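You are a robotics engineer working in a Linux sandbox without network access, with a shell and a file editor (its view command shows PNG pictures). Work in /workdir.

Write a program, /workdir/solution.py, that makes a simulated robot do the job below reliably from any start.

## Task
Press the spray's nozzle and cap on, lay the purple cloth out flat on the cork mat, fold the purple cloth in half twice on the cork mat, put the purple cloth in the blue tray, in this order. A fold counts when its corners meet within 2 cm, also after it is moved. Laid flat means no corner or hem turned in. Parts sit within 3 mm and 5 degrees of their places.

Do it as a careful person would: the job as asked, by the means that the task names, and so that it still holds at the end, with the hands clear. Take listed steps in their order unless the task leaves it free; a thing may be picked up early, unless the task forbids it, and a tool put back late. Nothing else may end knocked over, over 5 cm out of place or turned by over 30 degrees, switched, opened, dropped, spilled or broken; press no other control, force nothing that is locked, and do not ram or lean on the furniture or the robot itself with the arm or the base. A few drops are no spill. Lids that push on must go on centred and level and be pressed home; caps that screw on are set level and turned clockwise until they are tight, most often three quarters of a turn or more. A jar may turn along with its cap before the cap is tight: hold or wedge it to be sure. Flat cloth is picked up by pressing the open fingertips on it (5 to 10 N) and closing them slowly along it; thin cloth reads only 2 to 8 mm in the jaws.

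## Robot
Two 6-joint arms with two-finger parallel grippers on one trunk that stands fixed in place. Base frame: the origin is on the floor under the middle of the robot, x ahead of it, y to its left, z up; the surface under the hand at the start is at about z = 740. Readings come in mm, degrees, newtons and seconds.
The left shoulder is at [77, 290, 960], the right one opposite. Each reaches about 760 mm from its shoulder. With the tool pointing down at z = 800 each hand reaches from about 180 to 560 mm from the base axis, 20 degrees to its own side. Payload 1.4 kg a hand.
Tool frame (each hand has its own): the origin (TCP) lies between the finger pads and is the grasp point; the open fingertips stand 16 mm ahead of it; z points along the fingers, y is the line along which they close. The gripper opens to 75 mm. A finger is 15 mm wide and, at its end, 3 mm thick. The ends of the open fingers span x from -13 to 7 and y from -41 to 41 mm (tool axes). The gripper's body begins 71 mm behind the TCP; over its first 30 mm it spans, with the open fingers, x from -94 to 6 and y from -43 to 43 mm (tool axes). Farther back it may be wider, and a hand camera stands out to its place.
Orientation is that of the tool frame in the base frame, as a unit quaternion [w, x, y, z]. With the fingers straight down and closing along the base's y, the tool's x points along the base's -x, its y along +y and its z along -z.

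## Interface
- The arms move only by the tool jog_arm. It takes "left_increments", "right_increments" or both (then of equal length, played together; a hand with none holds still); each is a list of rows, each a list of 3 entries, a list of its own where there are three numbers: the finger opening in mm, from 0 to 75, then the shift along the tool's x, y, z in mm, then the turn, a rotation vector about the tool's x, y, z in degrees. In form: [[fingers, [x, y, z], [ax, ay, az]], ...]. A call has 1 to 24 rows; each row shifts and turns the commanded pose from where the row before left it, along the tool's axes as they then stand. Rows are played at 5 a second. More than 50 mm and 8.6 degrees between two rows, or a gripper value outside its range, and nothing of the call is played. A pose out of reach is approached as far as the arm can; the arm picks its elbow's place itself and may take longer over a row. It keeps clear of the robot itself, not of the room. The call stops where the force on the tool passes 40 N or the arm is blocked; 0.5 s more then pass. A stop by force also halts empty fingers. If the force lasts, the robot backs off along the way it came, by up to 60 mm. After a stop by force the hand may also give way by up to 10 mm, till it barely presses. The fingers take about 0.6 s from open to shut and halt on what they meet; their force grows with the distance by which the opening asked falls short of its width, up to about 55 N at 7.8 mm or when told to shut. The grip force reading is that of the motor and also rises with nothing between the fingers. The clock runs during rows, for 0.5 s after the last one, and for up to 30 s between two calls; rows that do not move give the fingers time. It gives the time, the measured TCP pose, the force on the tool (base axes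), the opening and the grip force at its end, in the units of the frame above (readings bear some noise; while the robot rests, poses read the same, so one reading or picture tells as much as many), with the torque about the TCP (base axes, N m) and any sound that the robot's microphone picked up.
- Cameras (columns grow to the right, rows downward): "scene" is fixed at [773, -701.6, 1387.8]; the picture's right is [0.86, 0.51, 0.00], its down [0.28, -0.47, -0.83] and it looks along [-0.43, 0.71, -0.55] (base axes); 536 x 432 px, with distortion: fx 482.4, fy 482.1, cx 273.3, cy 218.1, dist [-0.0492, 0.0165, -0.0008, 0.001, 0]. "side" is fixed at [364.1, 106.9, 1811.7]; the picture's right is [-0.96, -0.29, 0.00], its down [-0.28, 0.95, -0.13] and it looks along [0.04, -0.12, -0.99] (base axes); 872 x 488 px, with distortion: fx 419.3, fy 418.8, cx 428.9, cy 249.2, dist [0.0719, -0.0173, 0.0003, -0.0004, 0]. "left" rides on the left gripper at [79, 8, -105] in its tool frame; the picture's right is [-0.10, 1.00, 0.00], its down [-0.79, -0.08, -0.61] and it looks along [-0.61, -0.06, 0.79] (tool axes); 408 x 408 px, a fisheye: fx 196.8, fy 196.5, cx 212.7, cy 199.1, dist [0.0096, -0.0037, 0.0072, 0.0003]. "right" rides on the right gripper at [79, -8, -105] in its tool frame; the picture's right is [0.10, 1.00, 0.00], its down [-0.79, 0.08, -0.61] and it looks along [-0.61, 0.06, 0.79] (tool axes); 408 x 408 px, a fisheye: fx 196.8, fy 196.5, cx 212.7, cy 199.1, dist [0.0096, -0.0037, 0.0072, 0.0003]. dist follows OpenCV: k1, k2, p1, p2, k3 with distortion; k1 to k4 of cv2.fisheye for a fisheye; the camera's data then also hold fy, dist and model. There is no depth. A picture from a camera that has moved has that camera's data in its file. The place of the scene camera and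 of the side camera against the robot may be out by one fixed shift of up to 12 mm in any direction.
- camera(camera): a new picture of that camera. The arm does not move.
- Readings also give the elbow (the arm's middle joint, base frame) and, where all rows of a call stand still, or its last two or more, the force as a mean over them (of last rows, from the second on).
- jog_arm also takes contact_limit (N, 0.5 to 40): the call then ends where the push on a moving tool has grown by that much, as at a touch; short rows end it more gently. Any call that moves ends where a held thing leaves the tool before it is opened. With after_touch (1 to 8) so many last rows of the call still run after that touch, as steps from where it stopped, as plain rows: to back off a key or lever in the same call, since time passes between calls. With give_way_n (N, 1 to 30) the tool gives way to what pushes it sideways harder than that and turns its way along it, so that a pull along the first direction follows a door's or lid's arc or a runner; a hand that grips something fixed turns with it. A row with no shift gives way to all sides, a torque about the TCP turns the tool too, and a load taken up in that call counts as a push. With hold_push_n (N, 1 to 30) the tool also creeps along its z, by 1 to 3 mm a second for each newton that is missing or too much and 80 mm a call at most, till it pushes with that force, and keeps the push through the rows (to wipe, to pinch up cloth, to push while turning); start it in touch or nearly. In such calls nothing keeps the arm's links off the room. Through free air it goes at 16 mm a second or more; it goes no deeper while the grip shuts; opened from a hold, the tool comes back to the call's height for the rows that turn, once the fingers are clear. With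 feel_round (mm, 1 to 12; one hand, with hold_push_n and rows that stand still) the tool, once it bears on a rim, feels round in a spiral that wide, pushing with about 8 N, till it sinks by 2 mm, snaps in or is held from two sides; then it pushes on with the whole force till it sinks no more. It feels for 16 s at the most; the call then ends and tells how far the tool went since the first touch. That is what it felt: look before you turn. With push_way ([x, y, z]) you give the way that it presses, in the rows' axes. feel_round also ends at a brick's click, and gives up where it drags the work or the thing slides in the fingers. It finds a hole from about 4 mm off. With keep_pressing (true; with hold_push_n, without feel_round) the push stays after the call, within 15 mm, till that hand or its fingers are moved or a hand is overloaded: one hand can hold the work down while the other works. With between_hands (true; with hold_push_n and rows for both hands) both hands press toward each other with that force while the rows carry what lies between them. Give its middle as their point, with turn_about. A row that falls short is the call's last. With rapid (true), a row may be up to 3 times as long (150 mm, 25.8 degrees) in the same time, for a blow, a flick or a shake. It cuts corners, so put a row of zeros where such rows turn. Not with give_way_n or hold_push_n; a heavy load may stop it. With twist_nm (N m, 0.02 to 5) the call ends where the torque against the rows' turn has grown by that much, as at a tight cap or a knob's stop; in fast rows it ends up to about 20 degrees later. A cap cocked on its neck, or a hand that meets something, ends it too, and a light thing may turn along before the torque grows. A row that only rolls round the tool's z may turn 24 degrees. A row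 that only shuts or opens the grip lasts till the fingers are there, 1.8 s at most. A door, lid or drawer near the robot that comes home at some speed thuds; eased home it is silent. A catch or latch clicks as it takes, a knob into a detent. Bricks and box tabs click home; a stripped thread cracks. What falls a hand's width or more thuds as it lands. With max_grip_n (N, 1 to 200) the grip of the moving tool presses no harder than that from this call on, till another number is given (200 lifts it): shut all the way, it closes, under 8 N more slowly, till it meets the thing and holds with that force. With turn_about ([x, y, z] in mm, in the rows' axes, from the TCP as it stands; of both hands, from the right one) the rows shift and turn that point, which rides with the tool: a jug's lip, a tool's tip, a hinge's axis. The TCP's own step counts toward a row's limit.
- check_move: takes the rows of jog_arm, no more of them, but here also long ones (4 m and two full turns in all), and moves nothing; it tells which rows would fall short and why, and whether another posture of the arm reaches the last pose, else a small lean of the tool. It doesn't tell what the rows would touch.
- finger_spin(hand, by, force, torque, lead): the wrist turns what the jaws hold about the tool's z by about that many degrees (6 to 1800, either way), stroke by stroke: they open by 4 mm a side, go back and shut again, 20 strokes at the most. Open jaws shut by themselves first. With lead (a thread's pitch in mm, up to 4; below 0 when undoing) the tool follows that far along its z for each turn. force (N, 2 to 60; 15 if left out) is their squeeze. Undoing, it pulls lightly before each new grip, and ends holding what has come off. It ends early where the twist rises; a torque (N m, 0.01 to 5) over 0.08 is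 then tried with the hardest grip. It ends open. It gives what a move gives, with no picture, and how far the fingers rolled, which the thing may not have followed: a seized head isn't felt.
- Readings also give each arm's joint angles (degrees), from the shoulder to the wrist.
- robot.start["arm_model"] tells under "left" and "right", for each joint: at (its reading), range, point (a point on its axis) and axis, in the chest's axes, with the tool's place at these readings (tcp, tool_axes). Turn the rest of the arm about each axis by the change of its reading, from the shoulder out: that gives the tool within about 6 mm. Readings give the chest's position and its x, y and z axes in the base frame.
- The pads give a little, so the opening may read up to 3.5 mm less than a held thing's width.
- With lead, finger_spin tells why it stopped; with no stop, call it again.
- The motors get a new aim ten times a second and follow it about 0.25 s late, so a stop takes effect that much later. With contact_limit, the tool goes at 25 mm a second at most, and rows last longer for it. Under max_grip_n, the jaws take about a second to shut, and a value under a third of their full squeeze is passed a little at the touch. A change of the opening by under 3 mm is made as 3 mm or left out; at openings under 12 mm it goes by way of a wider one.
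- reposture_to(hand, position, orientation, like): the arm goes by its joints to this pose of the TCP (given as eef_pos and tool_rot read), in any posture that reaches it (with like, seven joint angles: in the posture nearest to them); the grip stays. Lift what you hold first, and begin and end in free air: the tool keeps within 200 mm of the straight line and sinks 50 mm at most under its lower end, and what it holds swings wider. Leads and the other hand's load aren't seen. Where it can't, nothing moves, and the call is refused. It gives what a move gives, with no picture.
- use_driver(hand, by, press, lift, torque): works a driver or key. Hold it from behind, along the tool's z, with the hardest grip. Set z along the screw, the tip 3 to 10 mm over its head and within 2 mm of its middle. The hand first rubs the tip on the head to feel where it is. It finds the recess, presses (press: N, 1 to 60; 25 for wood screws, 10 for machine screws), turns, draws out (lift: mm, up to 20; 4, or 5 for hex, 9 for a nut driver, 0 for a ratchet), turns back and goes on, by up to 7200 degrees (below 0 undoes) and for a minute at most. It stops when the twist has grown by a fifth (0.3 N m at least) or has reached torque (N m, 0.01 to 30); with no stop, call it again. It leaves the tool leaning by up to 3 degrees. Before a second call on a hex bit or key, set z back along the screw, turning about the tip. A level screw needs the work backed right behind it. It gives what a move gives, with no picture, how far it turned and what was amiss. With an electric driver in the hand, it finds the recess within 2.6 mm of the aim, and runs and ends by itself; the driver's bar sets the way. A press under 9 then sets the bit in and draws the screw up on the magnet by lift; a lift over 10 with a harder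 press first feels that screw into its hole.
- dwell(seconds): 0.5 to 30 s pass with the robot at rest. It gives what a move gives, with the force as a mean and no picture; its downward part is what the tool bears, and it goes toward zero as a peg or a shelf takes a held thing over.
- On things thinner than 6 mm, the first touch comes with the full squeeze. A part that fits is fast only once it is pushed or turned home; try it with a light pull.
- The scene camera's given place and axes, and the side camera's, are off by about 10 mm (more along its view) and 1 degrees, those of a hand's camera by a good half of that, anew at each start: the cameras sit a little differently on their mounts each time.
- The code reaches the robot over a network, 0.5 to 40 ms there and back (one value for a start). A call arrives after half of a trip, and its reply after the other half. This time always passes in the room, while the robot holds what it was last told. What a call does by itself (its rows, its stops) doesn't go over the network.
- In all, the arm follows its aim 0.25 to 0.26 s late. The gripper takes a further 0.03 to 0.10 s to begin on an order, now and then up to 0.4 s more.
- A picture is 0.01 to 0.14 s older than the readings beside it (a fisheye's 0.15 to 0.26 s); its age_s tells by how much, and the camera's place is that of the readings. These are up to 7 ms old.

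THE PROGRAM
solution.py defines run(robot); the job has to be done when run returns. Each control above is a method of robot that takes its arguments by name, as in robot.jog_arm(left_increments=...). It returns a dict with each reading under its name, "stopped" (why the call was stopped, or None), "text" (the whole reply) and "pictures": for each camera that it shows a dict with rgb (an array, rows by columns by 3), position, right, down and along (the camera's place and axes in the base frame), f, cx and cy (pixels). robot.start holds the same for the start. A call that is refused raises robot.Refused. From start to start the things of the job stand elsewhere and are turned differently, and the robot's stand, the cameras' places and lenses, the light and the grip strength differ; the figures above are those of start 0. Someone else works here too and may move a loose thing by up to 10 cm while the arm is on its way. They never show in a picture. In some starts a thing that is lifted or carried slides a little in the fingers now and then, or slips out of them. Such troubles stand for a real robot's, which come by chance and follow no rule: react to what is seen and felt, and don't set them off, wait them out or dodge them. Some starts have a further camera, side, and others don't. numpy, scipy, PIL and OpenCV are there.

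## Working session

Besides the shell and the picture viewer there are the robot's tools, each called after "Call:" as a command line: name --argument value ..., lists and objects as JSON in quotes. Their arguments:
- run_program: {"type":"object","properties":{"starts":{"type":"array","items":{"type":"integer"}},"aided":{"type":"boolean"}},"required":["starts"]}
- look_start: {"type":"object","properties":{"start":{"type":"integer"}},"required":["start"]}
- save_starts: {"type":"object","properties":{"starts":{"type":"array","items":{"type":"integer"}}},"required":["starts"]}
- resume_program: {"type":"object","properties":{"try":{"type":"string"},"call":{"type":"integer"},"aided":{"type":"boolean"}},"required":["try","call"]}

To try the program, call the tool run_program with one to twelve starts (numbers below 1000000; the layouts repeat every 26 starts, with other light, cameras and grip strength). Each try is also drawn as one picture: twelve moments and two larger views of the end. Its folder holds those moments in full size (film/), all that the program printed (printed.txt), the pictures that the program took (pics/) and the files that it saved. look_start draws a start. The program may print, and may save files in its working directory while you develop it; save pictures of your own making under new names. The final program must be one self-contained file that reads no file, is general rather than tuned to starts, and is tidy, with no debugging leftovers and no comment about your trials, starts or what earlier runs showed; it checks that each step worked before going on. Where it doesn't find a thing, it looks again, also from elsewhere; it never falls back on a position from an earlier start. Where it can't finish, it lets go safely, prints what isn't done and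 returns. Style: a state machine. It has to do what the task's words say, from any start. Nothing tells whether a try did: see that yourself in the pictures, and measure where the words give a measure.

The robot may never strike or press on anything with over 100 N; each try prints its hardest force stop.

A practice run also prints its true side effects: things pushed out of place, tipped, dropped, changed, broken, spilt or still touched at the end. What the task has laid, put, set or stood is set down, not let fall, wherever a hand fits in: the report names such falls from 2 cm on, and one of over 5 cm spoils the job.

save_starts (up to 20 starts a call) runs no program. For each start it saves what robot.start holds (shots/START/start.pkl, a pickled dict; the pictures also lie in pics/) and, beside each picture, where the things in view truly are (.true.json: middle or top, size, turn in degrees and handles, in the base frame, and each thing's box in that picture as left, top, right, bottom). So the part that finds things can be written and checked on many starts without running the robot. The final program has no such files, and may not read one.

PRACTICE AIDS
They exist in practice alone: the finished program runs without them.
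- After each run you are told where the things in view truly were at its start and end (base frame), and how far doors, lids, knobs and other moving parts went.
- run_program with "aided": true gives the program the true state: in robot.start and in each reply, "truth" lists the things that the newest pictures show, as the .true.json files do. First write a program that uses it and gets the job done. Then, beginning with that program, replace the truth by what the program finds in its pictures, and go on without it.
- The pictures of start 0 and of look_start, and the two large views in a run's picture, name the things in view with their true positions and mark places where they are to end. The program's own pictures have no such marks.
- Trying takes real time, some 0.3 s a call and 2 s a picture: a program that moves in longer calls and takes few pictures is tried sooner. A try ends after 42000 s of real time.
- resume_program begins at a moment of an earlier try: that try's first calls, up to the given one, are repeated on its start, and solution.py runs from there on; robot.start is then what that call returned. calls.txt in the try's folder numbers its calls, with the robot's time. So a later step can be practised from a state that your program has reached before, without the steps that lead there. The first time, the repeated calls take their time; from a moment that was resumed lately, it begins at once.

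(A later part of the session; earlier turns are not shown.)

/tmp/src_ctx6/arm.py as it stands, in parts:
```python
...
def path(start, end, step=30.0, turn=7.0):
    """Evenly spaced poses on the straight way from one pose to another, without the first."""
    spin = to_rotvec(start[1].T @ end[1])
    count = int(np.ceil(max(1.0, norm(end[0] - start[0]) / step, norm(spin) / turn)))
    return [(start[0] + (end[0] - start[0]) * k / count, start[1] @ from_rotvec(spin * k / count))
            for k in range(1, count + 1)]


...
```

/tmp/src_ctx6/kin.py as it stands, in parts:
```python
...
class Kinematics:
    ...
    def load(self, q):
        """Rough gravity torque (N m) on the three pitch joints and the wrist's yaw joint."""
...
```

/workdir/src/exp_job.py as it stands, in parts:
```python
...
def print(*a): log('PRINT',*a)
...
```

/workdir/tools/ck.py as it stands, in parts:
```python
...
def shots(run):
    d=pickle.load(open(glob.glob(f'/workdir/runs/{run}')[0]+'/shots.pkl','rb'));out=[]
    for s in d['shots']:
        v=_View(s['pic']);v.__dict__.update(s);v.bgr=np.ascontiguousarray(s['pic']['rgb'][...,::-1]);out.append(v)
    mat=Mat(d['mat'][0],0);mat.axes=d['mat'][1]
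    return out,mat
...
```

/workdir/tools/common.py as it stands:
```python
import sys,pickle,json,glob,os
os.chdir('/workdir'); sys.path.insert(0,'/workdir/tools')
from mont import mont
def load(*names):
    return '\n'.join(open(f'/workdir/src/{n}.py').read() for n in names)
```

```bash
cd /workdir && cat tools/ck.py tools/shots.py | head -70; grep -n "bottle\|STATE\|STOP\|thud" runs/093_start11/dev.txt | cut -c1-200 | head -50
```

```text
from common import *
import os
_cwd=os.getcwd(); os.chdir('/tmp'); exec(open('/workdir/solution.py').read()); os.chdir(_cwd)
def log(*a): print(*[np.round(x,2) if isinstance(x,float) else x for x in a])
def ck(run,k=-1):
    fs=sorted(glob.glob(f'/workdir/runs/{run}/ck_*.pkl'),key=lambda f:float(f.split('ck_')[1][:-4]))
    s,n,MATTRUE[0],tr=pickle.load(open(fs[k],'rb')); rig,extra=_dec(s,{}); return rig,extra
def shots(run):
    d=pickle.load(open(glob.glob(f'/workdir/runs/{run}')[0]+'/shots.pkl','rb'));out=[]
    for s in d['shots']:
        v=_View(s['pic']);v.__dict__.update(s);v.bgr=np.ascontiguousarray(s['pic']['rgb'][...,::-1]);out.append(v)
    mat=Mat(d['mat'][0],0);mat.axes=d['mat'][1]
    return out,mat
def tru(v,mat,name,key='centre'):
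    t=[t for n,t in v.truth.items() if name in n][0]
    return mat.centre+(np.array(t[key],float)-v.truth['cork mat']['top'])@mat.axes.T
def over(v,part,col,im,k=3):
    for p in v.project(part.contour(v)[0]): cv2.circle(im,tuple(np.int32((p+.5)*k)),1,col,-1)
def crop(v,parts,half=70,k=3):
    im=cv2.resize(v.bgr,None,fx=k,fy=k,interpolation=cv2.INTER_CUBIC)
    for p,c in zip(parts,[(0,0,255),(0,255,0),(255,0,0)]): over(v,p,c,im,k)
    u,w=np.int32(v.project(parts[0].centre)*k); im=cv2.copyMakeBorder(im,*[half*k]*4,0)
    return im[w:w+2*half*k,u:u+2*half*k].copy()
from common import *
exec(load('kin','view','calib'))
np.set_printoptions(precision=1,suppress=True,linewidth=200)
def shots(run):
    d=pickle.load(open(glob.glob(f'runs/{run}')[0]+'/shots.pkl','rb'));out=[]
    for s in d['shots']:
        v=View(s['pic']);v.__dict__.update(s);v.bgr=np.ascontiguousarray(s['pic']['rgb'][...,::-1]);out.append(v)
    mat=None
    if d['mat']: mat=Mat(d['mat'][0],0);mat.axes=d['mat'][1]
    return out,mat
1:[0] STATE calibrate 0
2:[47] STATE find_parts 54.9
6:[57]     found [('bottle', [593.3, -284.1, 797.0], 165.0, 0), ('nozzle', [410.2, -295.6, 748.0], -45.0, 0), ('cap', [365.1, -297.2, 753.0], 80.0, 90)]
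7:[57] STATE inspect_part 64.3
12:[63] STATE take_part 76.4
27:[86] STATE push_part 97.9
29:[90]       close bottle [ 605.2 -282.9  783.5] 0.37 True
30:[93]       close bottle [ 602.2 -283.7  783.5] 0.35 True
31:[96]       close bottle [ 594.5 -285.9  783.5] 0.36 True
51:[111]     pushed [('nozzle', [595.3, -285.1, 861.0], -35.0, 1), ('bottle', [593.3, -284.1, 797.0], 165.0, 0)]
76:[137]     pushed [('nozzle', [594.3, -285.1, 854.0], -35.0, 0), ('bottle', [594.3, -285.1, 797.0], 165.0, 0)]
77:[139] STATE check_part 152.7
79:[145]     end [('nozzle', [594.3, -285.1, 854.0], -35.0, 0), ('bottle', [594.3, -285.1, 797.0], 165.0, 0)]
80:[145] STATE find_parts 161.1
83:[155]     found [('bottle', [594.3, -285.1, 797.0], 165.0, 0), ('nozzle', [594.3, -285.1, 854.0], -35.0, 0), ('cap', [365.1, -297.2, 753.0], 80.0, 90)]
84:[155] STATE inspect_part 171.3
89:[161] STATE turn_part 179.0
115:[200] STATE inspect_part 221.5
120:[206] STATE take_part 229.1
139:[233] STATE push_part 254.6
141:[237]       close bottle [ 603.9 -284.8  783.5] 0.42 True
142:[240]       close bottle [ 601.  -285.8  783.5] 0.4 True
143:[243]       close bottle [ 597.3 -284.7  783.5] 0.41 True
167:[262]     pushed [('cap', [598.3, -284.2, 864.0], -81.0, 1), ('bottle', [594.3, -284.1, 796.0], 165.0, 0)]
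195:[292]     pushed [('cap', [598.3, -284.2, 864.0], -81.0, 1), ('bottle', [594.3, -285.1, 796.0], 165.0, 0)]
221:[320]     pushed [('cap', [598.3, -284.2, 864.0], -81.0, 3), ('bottle', [594.3, -285.1, 796.0], 165.0, 0)]
252:[352]     pushed [('cap', [597.3, -284.2, 851.0], -81.0, 2), ('bottle', [596.3, -285.2, 797.0], 165.0, 1)]
253:[354] STATE check_part 379.8
255:[360]     end [('cap', [594.3, -285.1, 850.0], -81.0, 0), ('bottle', [594.3, -285.1, 797.0], 165.0, 0)]
256:[360] STATE locate_tray 388.2
258:[365] STATE look_at_cloth 391.8
261:[375] STATE fetch_cloth 399.4
264:[386] STATE look_at_cloth 426.7
267:[391] STATE spread_cloth 431.3
274:[421] STATE look_at_cloth 488.6
277:[426] STATE spread_cloth 492.8
284:[453] STATE look_at_cloth 546.3
287:[458] STATE spread_cloth 550.5
296:[482] STATE look_at_cloth 605.7
299:[487] STATE spread_cloth 610.7
306:[511] STATE look_at_cloth 662.0
310:[517] STATE fold_first 667.8
322:[542] STOP jog_arm stopped in row 2 (left hand): the held thing left the tool; the commanded pose is now the measured one
334:[568] STATE check_first 732.5
339:[574] STATE take_end 738.1
362:[627] STATE fold_second 799.9
371:[644] STATE check_second 814.8
376:[650] STATE stow_cloth 819.6
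385:[675] STATE check_tray 850.2
```

```bash
cd /workdir && cat > /tmp/b.py <<'E'
import pickle,sys
d=pickle.load(open('/workdir/runs/093_start11/shots.pkl','rb'))
last=None
for s in d['shots']:
    t=[t for n,t in s['truth'].items() if 'bottle' in n and 'centre' in t]
    if t:
        c=(tuple(t[0]['centre']),t[0].get('tilt'))
        if c!=last: print(s['n'],s['tag'],c)
        last=c
E
tools/py /tmp/b.py; sed -n 256,310p runs/093_start11/dev.txt | cut -c1-200; tail -22 runs/093_start11/dev.txt | cut -c1-200
```

```text
373 survey_look ((594.0, -277.0, 797.0), 0)
456 survey_look ((520.0, -295.0, 761.0), 90)
[360] STATE locate_tray 388.2
[365]    tray [199.  328.6] [219.2 218.4] 89.38
[365] STATE look_at_cloth 391.8
[375]    QUAD look area 0.26 sides [188.3  94.7 148.3 196.7] gaps [25.5  9.   9.7 19.1] wob 15.8
[375]    TRUE look 0.27 top 797.0 sides [ 87. 140. 125. 115.] z [-2. -2. -2. -2.]
[375] STATE fetch_cloth 399.4
[379]    hover left (-75, 10) 0.0
[382]    pinch [('l', [-7.4, -1.7, -1.2], 6.0, np.float64(7.36))]
[386] STATE look_at_cloth 426.7
[391]    QUAD look area 0.29 sides [111.1 159.2 161.5 276.8] gaps [32.  20.3  8.3 10. ] wob 18.3
[391]    TRUE look 0.31 top 800.0 sides [226. 156. 178. 142.] z [ 1.  2. 12. 17.]
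[391] STATE spread_cloth 431.3
[391]    choose 58 [(3, 39), (1, 25)]
[395]    hover left (-59, 10) 0.0
[397]    hover right (105, 10) 0.02
[401]    pinch [('l', [2.8, -3.1, 0.8], 1.9, np.float64(7.8)), ('r', [-1.9, -0.9, -2.6], 3.1, np.float64(6.3))]
[414]    tension 3.8 286 301
[417]    laid -1.0 15.64 225.2 298.11 [((-76, 10), (-75, 10)), ((89, 10), (90, 10))]
[421] STATE look_at_cloth 488.6
[426]    QUAD look area 0.27 sides [ 99.9 201.1 162.8 241.6] gaps [ 8.7  1.5 16.7  5. ] wob 25.1
[426]    TRUE look 0.3 top 783.0 sides [240. 131. 242. 137.] z [ 1.  1. 12. 17.]
[426] STATE spread_cloth 492.8
[426]    choose 65 [(0, 47), (1, 47)]
[430]    hover left (37, 5) 0.0
[432]    hover right (112, 25) 0.0
[436]    pinch [('l', [-2.6, -7.5, 1.2], 2.2, np.float64(8.7)), ('r', [4.6, 10.8, -0.6], 5.5, np.float64(6.7))]
[446]    tension 4.0 190 207
[449]    laid 1.0 -5.96 150.93 203.97 [((43, 6), (22, 30)), ((118, 26), (67, 35))]
[453] STATE look_at_cloth 546.3
[458]    QUAD look area 0.7 sides [228.3 259.7 282.8 228.6] gaps [11.9  0.3 17.1  7.4] wob 19.7
[458]    TRUE look 0.68 top 783.0 sides [259. 186. 232. 285.] z [1. 4. 1. 1.]
[458] STATE spread_cloth 550.5
[458]    choose 19 [(3, 27), (0, 27)]
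[462]    hover left (-37, 30) 0.0
[464]    hover right (37, 45) 0.0
[468]    pinch [('l', [16.0, -3.1, 0.2], 2.2, np.float64(1.2)), ('r', [0.9, 9.3, -3.6], 2.5, np.float64(7.2))]
[469] TEXT right hand out of reach, approached as far as the arm can: row 19 (row 19: joint 4 at its end (1 is at the shoulder); short by 11.0 mm and 2.0 degrees)
[475]    tension 3.6 243 249
[478]    laid 1.0 97.55 228.96 245.52 [((-135, 31), (-105, 30)), ((-59, 50), (-59, 45))]
[482] TEXT left hand out of reach, approached as far as the arm can: row 5 (row 5: the arm can't take that pose from this posture; short by 11.0 mm and 0.0 degrees)
[482] STATE look_at_cloth 605.7
[487]    QUAD look area 0.9 sides [289.1 272.4 289.9 275.8] gaps [19.   3.6  2.9  7. ] wob 14.7
[487]    TRUE look 0.9 top 763.0 sides [252. 253. 288. 288.] z [1. 1. 1. 9.]
[487] STATE spread_cloth 610.7
[487]    choose 6 [(2, 28), (3, 28)]
[491]    hover left (-45, 20) 0.0
[493]    hover right (37, 35) 0.0
[497]    pinch [('l', [15.1, -2.0, 2.2], 1.9, np.float64(1.4)), ('r', [0.1, 6.2, -2.7], 1.9, np.float64(6.8))]
[504]    tension 3.7 250 270
[507]    laid 1.0 90.64 237.58 266.56 [((-136, 21), (-90, 40)), ((-52, 39), (-52, 35))]
[511] STATE look_at_cloth 662.0
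[516]    QUAD look area 0.96 sides [291.6 289.5 291.3 292.4] gaps [3.6 0.8 5.7 7. ] wob 6.1
[516]    TRUE look 0.96 top 751.0 sides [292. 291. 286. 293.] z [1. 1. 4. 3.]
[517] CHECKPOINT fold_first t 667.8 call 517
[517] STATE fold_first 667.8
[641]     down r w4.0 (-3, 4, 40) 0:[14,-18,1] 1:[28,-11,29] 2:[40,4,15] 3:[2,3,1]
[644]     laid r w19.9 (-3, 4, 40) 0:[14,-18,1] 1:[21,-19,22] 2:[25,1,24] 3:[2,3,1]
[644] STATE check_second 814.8
[649]    QUAD fold2 area 0.25 sides [164.5 151.3 142.6 136.7] gaps [ 9.  14.8  8.6  2.5] wob 11.4
[649]    TRUE fold2 0.25 top 779.0 sides [22. 20. 33. 24.] z [ 1. 22. 24.  1.]
[649]    MISS2 fold2 max 35 first ['[-20,4,2]', '[-21,-12,0]'] second ['[-2,-23,-23]', '[-1,-7,-21]']
[650] CHECKPOINT stow_cloth t 819.6 call 650
[650] STATE stow_cloth 819.6
[655]    tray [199.2 329. ] [219.7 219.5] 89.6
[659]    hover left (2, 25) 0.0
[664]     rake w7.8 (2, 26, 1) grip [15,-121,-1] DAB-C [10,20,27] [25,17,17] [22,12,0] max 35
[666]     tow w1.8 (4, 23, -1) grip [-15,-138,-25] DAB-C [25,30,27] [29,17,18] [23,8,0] max 47
[668]     tow w1.8 (3, 25, -2) grip [-25,-133,-45] DAB-C [29,25,28] [31,11,17] [24,4,0] max 47
[670]     tow w1.8 (1, 35, -1) grip [-25,-119,-10] DAB-C [34,13,5] [36,10,4] [26,0,-1] max 37
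[672]     tow w1.8 (-28, 38, 16) grip [-37,-131,-3] DAB-C [36,20,25] [36,9,10] [26,2,1] max 48
[675]     free w19.6 (-30, 38, 18) grip [-39,-142,-40] DAB-C [35,19,25] [36,8,10] [26,1,2] max 47
[675] STATE check_tray 850.2
[681]    QUAD tray area 0.23 sides [116.7 150.3 147.7 163.4] gaps [14.2  8.   5.5 14.2] wob 11.5
[681]    TRUE tray 0.25 top 780.0 sides [15. 19. 47. 26.] z [ 4. 12. 27.  2.]
[681]    MISS2 tray max 47 first ['[-1,11,15]', '[-26,-1,-2]'] second ['[-35,-19,-25]', '[-10,-7,-8]']
[681] PRINT the cloth does not lie folded in the tray: laying it out again
[681] END 856.3 {'finding the mat': 1, 'putting the nozzle on': 1, 'putting the cap on': 1, 'standing the cap up': 1, 'finding the tray': 1, 'laying the cloth flat': 6, 'folding the cloth': 1, 'puttin
```

```bash
cd /workdir && cat src/spray.py
```

```text
# ---------------------------------------------------------------- handling the spray's parts

HOLD = vec(2.0, 0.0, 9.0)
FINE_YAWS, FINE_TILTS = (grid.ravel() for grid in np.meshgrid(np.arange(-180.0, 180.0, 5.0), np.arange(-50.0, 58.0, 2.5)))
FINE = tool_axes(FINE_YAWS, FINE_TILTS)


def outward(arm, point):
    return heading(point - arm.kin.base)


def clash(posts, points, clear):
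    """Whether points come near a post."""
    hit = np.zeros(points.shape[:-1], bool)
    for place, radius, top in posts.values():
        hit |= (norm((points - place)[..., :2]) < radius + clear) & (points[..., 2] < top + 3.0)
    return hit


def peek(arm, point, yaw, distance=170.0):
    """A close view of a point, as near as may be along a heading, past the bottle."""
    origin = arm.model.camera_mount()[0]
    options = []
    for more in (0.0, 50.0, 110.0, 180.0):
        points = point - POSTURES @ (origin + (distance + more) * vec(-0.36, 0.0, 0.93))
        cost = np.abs(wrap(YAWS - yaw)) + np.abs(TILTS - 25.0) + 0.25 * more + strain(arm, points, POSTURES, (0.0, -25.0))
        sight = point + (points + POSTURES @ origin - point) * np.linspace(0.1, 0.9, 9)[:, None, None]
        for place, radius, top in arm.rig.posts.values():
            if norm((place - point)[:2]) > radius:
                cost += 150.0 * ((norm((sight - place)[..., :2]) < radius + 16.0) & (sight[..., 2] < top + 10.0)).any(0)
        cost += 1000.0 * ((points[:, 2] - lowest_tip(POSTURES) < 820.0) | clash(arm.rig.posts, points - UP * 50.0, 35.0))
        options.append((cost.min(), points[cost.argmin()], POSTURES[cost.argmin()]))
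    cost, *pose = min(options, key=lambda option: option[0])
    if cost > 1000.0:
        raise Failed("the hand cannot get a close view")
    glide(arm.rig, {arm: pose})
    return arm.look()


def close_in(arm, part, goal, axes, opening=None):
    """Come straight down to a pose that goes with a part, placing the part against the hand on the way."""
    glide(arm.rig, {arm: (goal() + UP * 70.0, axes)}, None if opening is None else {arm: [opening]})
    for height in (70.0, 30.0, 0.0):
        if height < 70.0:
            arm.move(goal() + UP * height, axes, step=15.0)
        view = arm.look()
        view.origin, view.axes = arm.model.camera(arm.q)
        steep = unit(view.origin - part.centre)[2] > 0.55 or height == 70.0
        part.fit([view], (2.5, 1.0, 0.3, 0.1), np.eye(3)[:2] if steep else [axes[:, 1], UP])
        log('      close', part.name, part.centre, round(part.agreement(view), 2), steep)
        if part.agreement(view) < part.enough - 0.25:
            raise Failed(f"the {part.name} is not where it was seen")
    return view


def across_sight(arm, part, view):
    """Two directions across a view's line of sight to a part."""
    return [arm.axes[:, 1], np.cross(arm.axes[:, 1], unit(part.centre - view.origin))]


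def grasp_poses(arm, part, axes):
    """Poses that straddle a part, and what each costs. At the end of the arm's reach they take its near end."""
    tip = at_height(part.centre, part.centre[2] - part.height + (part.hold if part.upright else 3.0))
    others = {name: post for name, post in arm.rig.posts.items() if name != part.name}
    middle = tip_pose(tip, axes, HOLD)[0]
    points = np.array([middle, middle + 2.0 * UP - along(outward(arm, tip)) * (3.0 if part.upright else 0.3 * part.length)])
    cost = strain(arm, points, np.array([axes, axes]), (0.0, 30.0), -2.0, others) + [[0.0], [120.0]]
    cost += 3.0 * np.maximum(np.degrees(np.arcsin(axes[:, 2, 0])) - 30.0, 0.0)
    for side in (-1.0, 1.0):
        for spot in (vec(3.0, side * (part.radius + 10.0), 14.0), vec(-3.0, side * (part.radius + 14.0), -5.0)):
            cost += 300.0 * clash(others, points + axes @ spot, 8.0)
    return points[cost.argmin(0), np.arange(len(axes))], cost.min(0)


def grasp(arm, part, axes):
    """Close the fingers on a part and lift it. The arm then knows the part's place in the tool's frame."""
    def goal():
        return grasp_poses(arm, part, axes[None])[0][0]

    endwise = abs(part.axis @ axes[:, 1])
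    opening = 2.0 * part.radius + 16.0 + (part.length - part.radius) * endwise
    close_in(arm, part, lambda: goal() + UP * (part.height + 14.0), axes, opening)
    del arm.rig.posts[part.name]
    height = arm.sink(goal(), axes, 4.0, 3.0)[1]
    view = arm.glimpse()
    part.fit([view], (0.4, 0.1), across_sight(arm, part, view))
    log('   grasp', part.centre, round(part.agreement(view), 2), arm.point - goal())
    if height > goal()[2] + 7.0 or part.agreement(view) < 0.25:
        raise Failed(f"the fingers did not come down round the {part.name}")
    arm.fingers(0.0, 4, max_grip_n=part.grip)
    view = arm.glimpse()
    if abs(arm.width + 1.5 - (part.length if endwise > 0.7 else 2.0 * part.radius)) > 4.0:
        raise Failed(f"the fingers missed the {part.name}")
    part.centre = part.centre + ((arm.point - part.centre) @ arm.axes[:, 1]) * arm.axes[:, 1]
    part.fit([view], (0.3, 0.1), across_sight(arm, part, view)[1:])
    arm.held = type(part)(arm.axes.T @ (part.centre - arm.point), arm.axes.T @ part.axis)
    arm.held.clear = part.agreement(view)
    log('   closed', arm.width, round(part.agreement(view), 2), arm.held.centre)
    arm.shift(UP * 60.0, step=15.0)


def follow_slide(arm, view):
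    """Note how far the held part has slid down in the fingers. Returns whether it still sits straight in them."""
    held = arm.held
    if arm.width < 2.0 * held.radius - 5.0:
        arm.held = None
        raise Failed(f"the {held.name} slipped out of the fingers")
    part = type(held)(arm.point + arm.axes @ held.centre, arm.axes @ held.axis).fit([view], (1.5, 0.5, 0.1), [UP])
    log('      slid', arm.axes.T @ (part.centre - arm.point) - held.centre, round(part.agreement(view), 2))
    held.centre = arm.axes.T @ (part.centre - arm.point)
    return part.agreement(view) > 0.6 * held.clear


def free_spot(rig, part):
    """A handy spot for a part on the mat's right half, clear of the other parts."""
    others = {name: post for name, post in rig.posts.items() if name != part.name}
    spots = rig.mat.centre + np.array([(x, y, 0.0) for x in np.arange(-140.0, 141.0, 20.0) for y in np.arange(-150.0, 1.0, 25.0)])
    return spots[(norm(spots[:, :2] - [390.0, -160.0]) + 500.0 * clash(others, spots, 110.0)
                  + 500.0 * clash(others, spots, 50.0)).argmin()]


def set_down(arm, spot, axes):
    """Put the held part on a spot of the bench and draw the hand up."""
    height = type(arm.held)(spot, axes @ arm.held.axis).height
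    over_bottle(arm, spot)
    glide(arm.rig, {arm: (spot + UP * (height + 45.0) - axes @ arm.held.centre, axes)})
    follow_slide(arm, arm.glimpse())
    goal = spot + UP * height - axes @ arm.held.centre
    arm.move(goal + UP * 14.0, axes, step=12.0)
    arm.sink(goal - UP * 8.0, axes, 3.0, 2.0)
    let_go(arm)


def put_aside(arm):
    """Stand the held part on a free spot, the same way up as it is held. Returns the spot."""
    spot, turns = free_spot(arm.rig, arm.held), np.arange(-180.0, 180.0, 10.0)
    axes = rot(2, turns) @ arm.axes
    points = spot + UP * arm.held.length / 2 - axes @ arm.held.centre
    set_down(arm, spot, axes[(strain(arm, points, axes, (0.0, 50.0)) + 0.1 * np.abs(turns)).argmin()])
    return spot


def let_go(arm):
    arm.play([arm.pose] * 3, np.linspace(arm.width, min(arm.width + 20.0, OPEN), 4)[1:])
    arm.held = None
    arm.shift(UP * 50.0, step=12.0)


def turn_over(arm, part):
    """Take a part to a free spot and stand it on its open end, or else lay it so that it can be stood up next."""
    spot = free_spot(arm.rig, part)
    points, costs = grasp_poses(arm, part, FINE)
    askew = np.degrees(np.arcsin(np.abs(FINE[:, :, 1] @ part.axis).clip(0.0, 1.0)))
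    costs = costs + np.minimum(askew, 110.0 - askew) * 4.0
    point = spot + UP * (part.length / 2 + 2.0)
    places = strain(arm, np.tile(point, (len(FINE), 1)), FINE, (0.0, 50.0))
    picks, puts = np.argsort(costs)[:300], np.flatnonzero(places < 1000.0)
    after = np.einsum("pij,gj->gpi", FINE[puts], part.axis @ FINE[picks])
    standing = np.degrees(np.arccos(np.clip(-after[..., 2], -1.0, 1.0))) * 15.0 + 2000.0 * (askew[picks, None] > 8.0)
    lying = 400.0 + np.abs(after[..., 2]) * 2000.0 + np.abs(wrap(heading(after) - outward(arm, spot)))
    total = costs[picks, None] + places[puts] + np.minimum(standing, lying)
    pick, put = np.unravel_index(total.argmin(), total.shape)
    log('   turn', part.name, yt(FINE[picks[pick]]), yt(FINE[puts[put]]), total.min(), costs[picks[pick]], after[pick, put])
    if costs[picks[pick]] > 1000.0:
        raise Failed(f"the {part.name} is out of reach")
    grasp(arm, part, FINE[picks[pick]])
    set_down(arm, spot, FINE[puts[put]])
    return type(part)(spot + UP * 15.0, after[pick, put])


def over_bottle(arm, goal):
    """Lift the hand over the bottle's height if the bottle is near its way."""
    way = arm.point + np.linspace(0.0, 1.0, 20)[:, None] * at_height(goal - arm.point, 0.0)
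    if clash(arm.rig.posts, way - UP * 50.0, 70.0).any():
        arm.move(at_height(arm.aimed[0], 925.0), step=20.0)


def pressing_costs(arm, bottle, height, axes):
    """Costs of postures for pushing down on the bottle with the fingertips at a height over its foot.

    The push should pass near the wrist's soft joints, the elbow be well bent and the camera see the label."""
    points = tip_pose(bottle.foot + UP * height, axes, HOLD)[0]
    cost = strain(arm, points, axes, (0.0, 45.0), posts={"bottle": (bottle.centre, 22.0, bottle.foot[2] + 90.0)})
    _, _, wrist, hand = arm.kin.chain(arm.kin.inverse(points, axes))[:4]
    out = along(outward(arm, hand))
    cost += 0.5 * np.hypot(((points - wrist) * out).sum(-1), ((points - hand) * np.cross(UP, out)).sum(-1))
    cost += 2.0 * np.maximum(50.0 - arm.model.joints(points + UP * 25.0, axes)[:, 2], 0.0)
    cost += 2.0 * np.maximum(np.abs(wrap(heading(axes[:, :, 0]) - heading(bottle.front))) - 140.0, 0.0)
    return cost + 1000.0 * (axes[:, 2, 0] > 0.0)


def push_on(arm, bottle):
    """Centre the held part over the bottle and push it home, trying spots round about. Returns whether it went on."""
    def over(height):
        return bottle.foot + UP * (height + held.length / 2) - axes @ held.centre

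    held = arm.held
    upright = np.abs(FINE @ held.axis + UP).max(1)
    axes = FINE[(pressing_costs(arm, bottle, held.seat + held.hold, FINE) + 3000.0 * upright).argmin()]
    axes = from_rotvec(np.degrees(np.cross(UP, axes @ held.axis))) @ axes
    log('   push', yt(axes), heading(bottle.front))
    over_bottle(arm, bottle.centre)
    view = close_in(arm, bottle, lambda: over(held.entry + 18.0), axes)
    ahead, clear, way = unit(np.cross(axes[:, 1], UP)), bottle.agreement(view), 0.0
    for nudge in (0.0, 2.0, 3.5, -1.8, -3.5, 1.0):
        if not follow_slide(arm, view):
            return False
        goal = over(held.seat - 6.0) + ahead * nudge * way
        misalign(arm, held, bottle)
        _, touch, snapped = arm.sink(goal, axes, 3.5, 2.5)
        log('   touched', touch - over(held.entry)[2])
        # A touch that comes early means that the bottle is nearer to the camera than it seemed.
        way = way or np.sign(over(held.entry + 1.5)[2] - touch)
        if not snapped:
            push, height, snapped = arm.sink(goal, axes, 18.0, 2.0, onward=True)
        if not snapped and push > 14.0 and height < max(touch - 1.5, over(held.guided)[2]):
            push, height, snapped = arm.sink(goal, axes, 29.0, 2.0, onward=True)
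        log('   pushed', nudge * way, arm.force[2], arm.point[2] - touch, arm.point[2] - over(held.seat)[2], snapped)
        st('pushed', held.name, 'bottle')
        if snapped:
            return True
        arm.play([arm.pose])
        arm.shift(UP * 16.0, step=6.0)
        if Bottle(bottle.centre + UP * 6.0).fit([arm.glimpse()], (2.5, 0.8), [UP]).centre[2] > bottle.centre[2] + 7.0:
            log('   hangs')
            arm.sink(goal, axes, 30.0, 2.0)
            return True
        arm.move(over(held.entry + 24.0), axes, step=8.0)
        arm.sink(over(held.entry + 16.0), axes, 4.0, 3.0)
        view = arm.glimpse()
        if bottle.fit([view], (1.0, 0.3, 0.1)).agreement(view) < 0.5 * clear:
            raise Failed("the bottle has moved")
    return False


def press_home(arm, bottle, kind):
    """Press on a part that sits too high on the bottle with the shut fingertips."""
    def over(height):
        return tip_pose(bottle.foot + UP * (height + kind.length), axes, vec(4.0, 0.0, 15.0))[0]

    axes = FINE[pressing_costs(arm, bottle, kind.seat + kind.length, FINE).argmin()]
    close_in(arm, bottle, lambda: over(kind.entry + 16.0), axes, 0.0)
    arm.sink(over(kind.seat - 6.0), axes, 32.0, 2.0)
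    arm.play([arm.pose])
    arm.shift(UP * 50.0, step=12.0)
```

```bash
cd /workdir && ls runs/093_start11 | head -30; ls runs/093_start11/film; ls runs/093_start11/pics | sed -n 1,400p | awk -F_ '{print}' | tr '\n' ' ' | cut -c1-2500; cat > /tmp/b.py <<'E'
import pickle,sys
st,calls=pickle.load(open('/workdir/runs/093_start11/calls.pkl','rb'))
for n,name,k,r in calls:
    if 373<=n<=456: print(n,r['t'],r['right_eef_pos'],r['right_ft_force'],r.get('heard'),len(k.get('right_increments',[])))
E
tools/py /tmp/b.py
```

```text
calls.pkl
calls.txt
ck_667.8.pkl
ck_738.1.pkl
ck_819.6.pkl
dev.txt
film
film.png
pics
printed.txt
shots.pkl
solution.py
top_0375.png
top_0391.png
top_0426.png
top_0458.png
top_0487.png
top_0516.png
top_0573.png
top_0649.png
top_0681.png
00_0s.png
01_72s.png
02_181s.png
03_344s.png
04_575s.png
05_718s.png
06_761s.png
07_805s.png
08_810s.png
09_820s.png
10_844s.png
11_856s.png
000_left.json 000_left.png 000_right.json 000_right.png 000_scene.json 000_scene.png 000_side.json 000_side.png 001_scene.json 001_scene.png 002_side.json 002_side.png 006_left.json 006_left.png 010_left.json 010_left.png 013_left.json 013_left.png 017_left.json 017_left.png 021_left.json 021_left.png 024_left.json 024_left.png 028_left.json 028_left.png 032_right.json 032_right.png 036_right.json 036_right.png 039_right.json 039_right.png 043_right.json 043_right.png 047_right.json 047_right.png 050_right.json 050_right.png 054_right.json 054_right.png 056_scene.json 056_scene.png 059_right.json 059_right.png 063_right.json 063_right.png 066_right.json 066_right.png 070_right.json 070_right.png 073_right.json 073_right.png 077_right.json 077_right.png 080_right.json 080_right.png 084_right.json 084_right.png 095_right.json 095_right.png 099_right.json 099_right.png 105_right.json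 105_right.png 108_right.json 108_right.png 111_right.json 111_right.png 133_right.json 133_right.png 142_right.json 142_right.png 164_right.json 164_right.png 168_right.json 168_right.png 169_scene.json 169_scene.png 172_right.json 172_right.png 175_right.json 175_right.png 179_right.json 179_right.png 182_right.json 182_right.png 185_right.json 185_right.png 189_right.json 189_right.png 192_right.json 192_right.png 195_right.json 195_right.png 207_right.json 207_right.png 210_right.json 210_right.png 215_right.json 215_right.png 232_right.json 232_right.png 235_right.json 235_right.png 238_right.json 238_right.png 241_right.json 241_right.png 244_right.json 244_right.png 260_right.json 260_right.png 263_right.json 263_right.png 268_right.json 268_right.png 271_right.json 271_right.png 274_right.json 274_right.png 299_right.json 299_right.png 307_right.json 307_right.png 331_right.json 331_right.png 338_right.json 338_right.png 361_right.json 361_right.png 368_right.json 368_right.png 396_right.json 396_right.png 399_right.json 399_right.png 400_scene.json 400_scene.png 401_side.json 401_side.png 404_left.json 404_left.png 407_left.json 407_left.png 409_right.json 409_right.png 412_left.json 412_left.png 414_right.json 414_right.png 418_left.json 418_left.png 429_left.json 429_left.png 431_right.json 431_right.png 436_left.json 436_left.png 438_right.json 438_right.png 467_left.json 467_left.png 469_right.json 469_right.png 473_left.json 473_left.png 475_right.json 475_right.png 501_left.json 501_left.png 503_right.json 503_right.png 507_left.json 507_left.png 509_right.json 509_
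374 399.4 [402.1, -5.7, 1016.9] [-1.5, -0.7, -0.9] None 2
376 402.6 [308.7, -278.5, 1032.5] [1.1, 0.4, 1.4] None 11
377 403.5 [307.9, -278.6, 1032.4] [1.1, 0.2, 1.2] None 0
378 404.5 [307.9, -278.6, 1032.4] [1.3, -0.7, 0.2] None 0
380 406.1 [307.8, -278.6, 1032.3] [1.0, 0.3, 0.8] None 0
381 407.0 [307.8, -278.6, 1032.3] [0.0, 0.8, 1.1] None 0
382 412.2 [307.4, -278.7, 1032.3] [1.2, -0.1, 0.2] None 0
383 417.7 [307.0, -278.8, 1032.1] [0.1, -0.7, 0.5] None 0
384 422.0 [307.0, -278.8, 1032.2] [1.0, 0.9, 0.3] None 0
385 424.9 [306.9, -278.8, 1032.2] [0.3, 0.2, -0.3] None 0
386 426.7 [306.9, -278.8, 1032.2] [0.5, -0.7, 1.0] None 0
387 429.4 [398.0, -164.4, 1015.6] [-1.5, -0.1, -0.5] None 11
388 430.3 [399.0, -163.9, 1016.1] [-2.0, -0.5, -1.0] None 0
390 431.3 [399.1, -163.9, 1016.2] [-1.2, -0.5, -0.7] None 2
392 435.2 [488.7, -147.7, 881.0] [-2.5, 0.0, -0.5] None 12
393 436.1 [484.7, -149.7, 837.1] [-0.1, 0.1, 0.0] None 2
394 437.0 [487.3, -148.8, 836.2] [0.3, 0.6, 0.2] None 0
396 438.1 [487.2, -148.8, 836.1] [0.9, 0.6, -0.3] None 2
398 439.8 [487.5, -148.6, 777.6] [-0.3, -0.3, 0.9] None 5
399 440.7 [487.9, -148.4, 776.6] [0.2, 1.0, 1.0] None 2
400 445.1 [487.8, -148.7, 776.3] [0.0, -0.2, 0.1] None 0
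401 449.7 [484.9, -148.3, 761.7] [-1.5, -1.8, 6.3] None 17
402 453.4 [448.9, -151.7, 1079.5] [1.8, -0.8, 0.4] None 12
403 454.6 [448.8, -156.0, 1080.1] [0.9, 0.3, 1.4] None 3
404 455.7 [448.8, -161.4, 1079.7] [1.6, -0.4, 1.3] None 3
405 456.8 [449.4, -165.9, 1081.0] [1.5, 0.7, 1.6] None 3
406 457.9 [449.6, -171.0, 1081.3] [1.9, 1.2, 0.3] None 3
407 459.0 [449.6, -173.9, 1080.6] [1.2, 0.8, 0.2] None 3
408 460.1 [449.7, -176.6, 1081.4] [-0.7, 1.6, -1.1] None 3
409 461.3 [450.8, -178.6, 1082.1] [-0.8, 1.2, -0.6] None 3
410 462.4 [450.6, -180.4, 1082.9] [1.4, 1.8, 0.1] None 3
411 463.5 [451.4, -181.2, 1083.1] [-1.1, 2.7, -0.4] None 3
412 464.6 [450.8, -183.3, 1082.8] [0.9, 1.8, 0.9] None 3
413 465.8 [451.2, -184.3, 1082.8] [1.1, 3.3, -0.8] None 3
414 466.9 [451.6, -185.7, 1083.8] [1.0, 3.3, 0.1] None 3
415 470.2 [685.6, -188.6, 1083.2] [-1.5, 1.4, -0.2] None 11
416 476.7 [385.6, -179.6, 816.8] [0.4, 2.5, 0.0] None 24
417 477.9 [369.7, -177.6, 771.7] [-0.1, 1.6, 1.6] None 3
418 479.0 [370.9, -176.7, 770.0] [1.4, 2.2, 0.9] None 1
419 483.0 [371.1, -176.8, 770.1] [1.1, 2.1, -0.2] None 0
420 486.9 [370.2, -180.6, 765.7] [5.4, 0.0, 4.9] None 17
421 488.6 [356.0, -185.0, 827.8] [0.1, -0.4, -1.5] None 6
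422 490.9 [405.4, -162.0, 1005.7] [0.4, 0.5, 0.8] None 9
423 491.8 [402.9, -162.5, 1006.4] [-0.7, -1.0, -1.2] None 0
425 492.8 [403.0, -162.5, 1006.5] [-0.4, -0.6, -1.0] None 2
427 496.8 [354.2, -154.8, 875.8] [0.9, 0.6, 0.8] None 13
428 497.7 [351.4, -156.8, 832.6] [-0.1, 0.1, -0.3] None 2
429 498.6 [354.5, -155.6, 831.6] [-0.6, 0.3, 0.0] None 0
431 499.7 [354.5, -155.6, 831.6] [-0.2, 0.6, 0.4] None 2
433 501.4 [356.9, -156.8, 775.1] [0.0, -0.3, 0.6] None 5
434 502.3 [362.4, -155.8, 774.1] [-0.2, -0.1, 0.7] None 2
435 506.2 [362.9, -155.7, 774.2] [-1.3, -0.1, 0.4] None 0
436 510.1 [368.4, -140.9, 763.8] [0.3, -2.1, 6.7] None 17
437 514.0 [378.9, -108.9, 1082.6] [0.2, -0.2, -0.8] None 12
438 515.1 [380.4, -114.4, 1084.1] [1.7, 0.9, 0.1] None 3
439 516.2 [380.1, -119.3, 1084.1] [0.2, -0.2, 0.1] None 3
440 517.3 [379.0, -124.2, 1084.4] [0.6, 1.0, 0.0] None 3
441 518.5 [379.7, -127.5, 1083.6] [0.6, 0.4, 1.7] None 3
442 519.6 [379.5, -129.6, 1084.3] [1.3, 1.7, 0.4] None 3
443 520.7 [377.7, -131.0, 1083.0] [0.2, 1.5, -0.3] None 3
444 521.8 [379.3, -131.8, 1085.1] [-0.7, 2.2, -0.7] None 3
445 522.9 [379.6, -132.4, 1085.6] [0.2, 3.1, 0.2] None 3
446 524.0 [378.9, -133.2, 1085.6] [1.3, 3.8, 1.0] None 3
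447 526.2 [235.5, -127.9, 1081.9] [0.4, 2.5, 1.6] None 6
448 533.0 [573.2, -136.3, 814.4] [-2.6, 1.9, 0.5] None 24
449 534.3 [587.2, -135.6, 779.0] [-3.1, 0.6, 0.7] None 4
450 536.8 [580.7, -148.8, 780.9] [1.3, 2.5, 2.0] None 8
451 540.7 [581.4, -148.5, 780.5] [1.6, 1.8, 0.1] None 0
452 544.6 [605.7, -159.7, 765.1] [-5.4, -0.3, 6.8] None 17
453 546.3 [606.8, -158.0, 825.2] [0.9, -0.3, -1.3] None 6
454 548.7 [399.3, -158.2, 1009.8] [2.5, 0.8, 0.5] None 9
455 549.6 [398.7, -159.8, 1009.4] [1.2, 0.6, 0.6] None 0
```

```bash
cd /workdir && ls runs/093_start11/pics/*.png | sed 's/.*\///' | awk -F_ '$1>=400 && $1<=520' | tr '\n' ' ' && python3 - <<'E'
import cv2,numpy as np
n=['431_right','438_right','469_right','475_right','503_right','509_right']
import os
ims=[cv2.imread(f'/workdir/runs/093_start11/pics/{k}.png') for k in n if os.path.exists(f'/workdir/runs/093_start11/pics/{k}.png')]
for im,k in zip(ims,n): cv2.putText(im,k,(5,20),0,.6,(0,255,255),2)
cv2.imwrite('/workdir/view/a.png',np.vstack([np.hstack(ims[:3]),np.hstack(ims[3:6])]))
E
```

```text
400_scene.png 401_side.png 404_left.png 407_left.png 409_right.png 412_left.png 414_right.png 418_left.png 429_left.png 431_right.png 436_left.png 438_right.png 467_left.png 469_right.png 473_left.png 475_right.png 501_left.png 503_right.png 507_left.png 509_right.png 
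```

View /workdir/view/a.png

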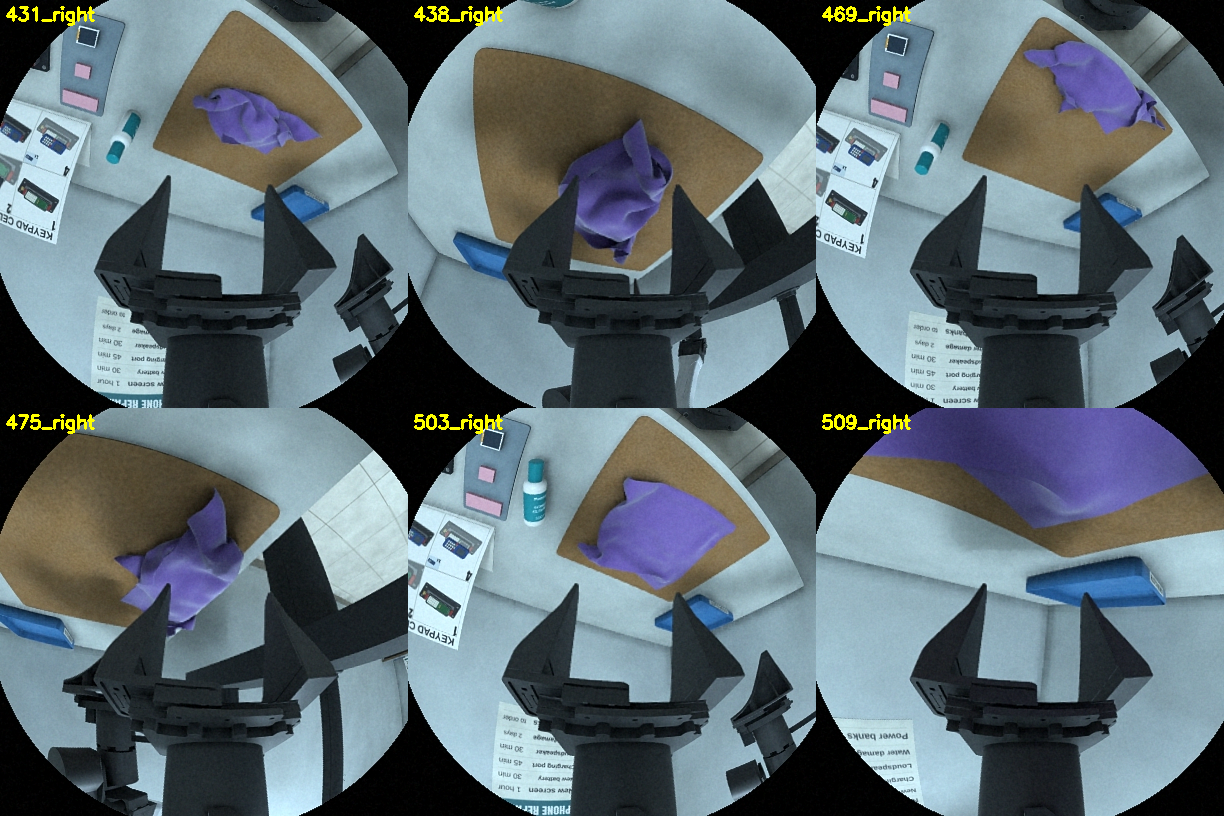

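```bash
cd /workdir && cat tools/rows.py | head -30; python3 tools/rows.py 150 093_start1 093_start10 093_start2 093_start7 093_start8 093_start9 093_start13; python3 -c "
import cv2;print(cv2.imread('/workdir/view/t.png').shape)"
```

```text
# usage: rows.py width RUN RUN ... : one row of top views per run -> view/t.png
import sys,glob,cv2,numpy as np,os
w=int(sys.argv[1]); rows=[]
for r in sys.argv[2:]:
    for d in sorted(glob.glob(f'/workdir/runs/{r}*')):
        fs=eval('sorted(glob.glob(d+"/top_*.png"))'+os.environ.get('SEL',''))
        ims=[cv2.resize(cv2.imread(f)[:,20:460],(w,w),interpolation=cv2.INTER_AREA) for f in fs]
        for im,f in zip(ims,fs): cv2.putText(im,os.path.basename(d)[:3]+'/'+d.split('start')[-1]+' '+f[-8:-4],(2,12),0,.4,(0,255,255),1)
        if ims: rows.append(ims)
if os.environ.get('PACK'):
    al=sum(rows,[]); n=int(os.environ['PACK']); rows=[al[i:i+n] for i in range(0,len(al),n)]
n=max(map(len,rows)); cv2.imwrite('/workdir/view/t.png',np.vstack([np.hstack(r+[np.zeros((w,w,3),np.uint8)]*(n-len(r))) for r in rows]))
(1500, 1950, 3)
```

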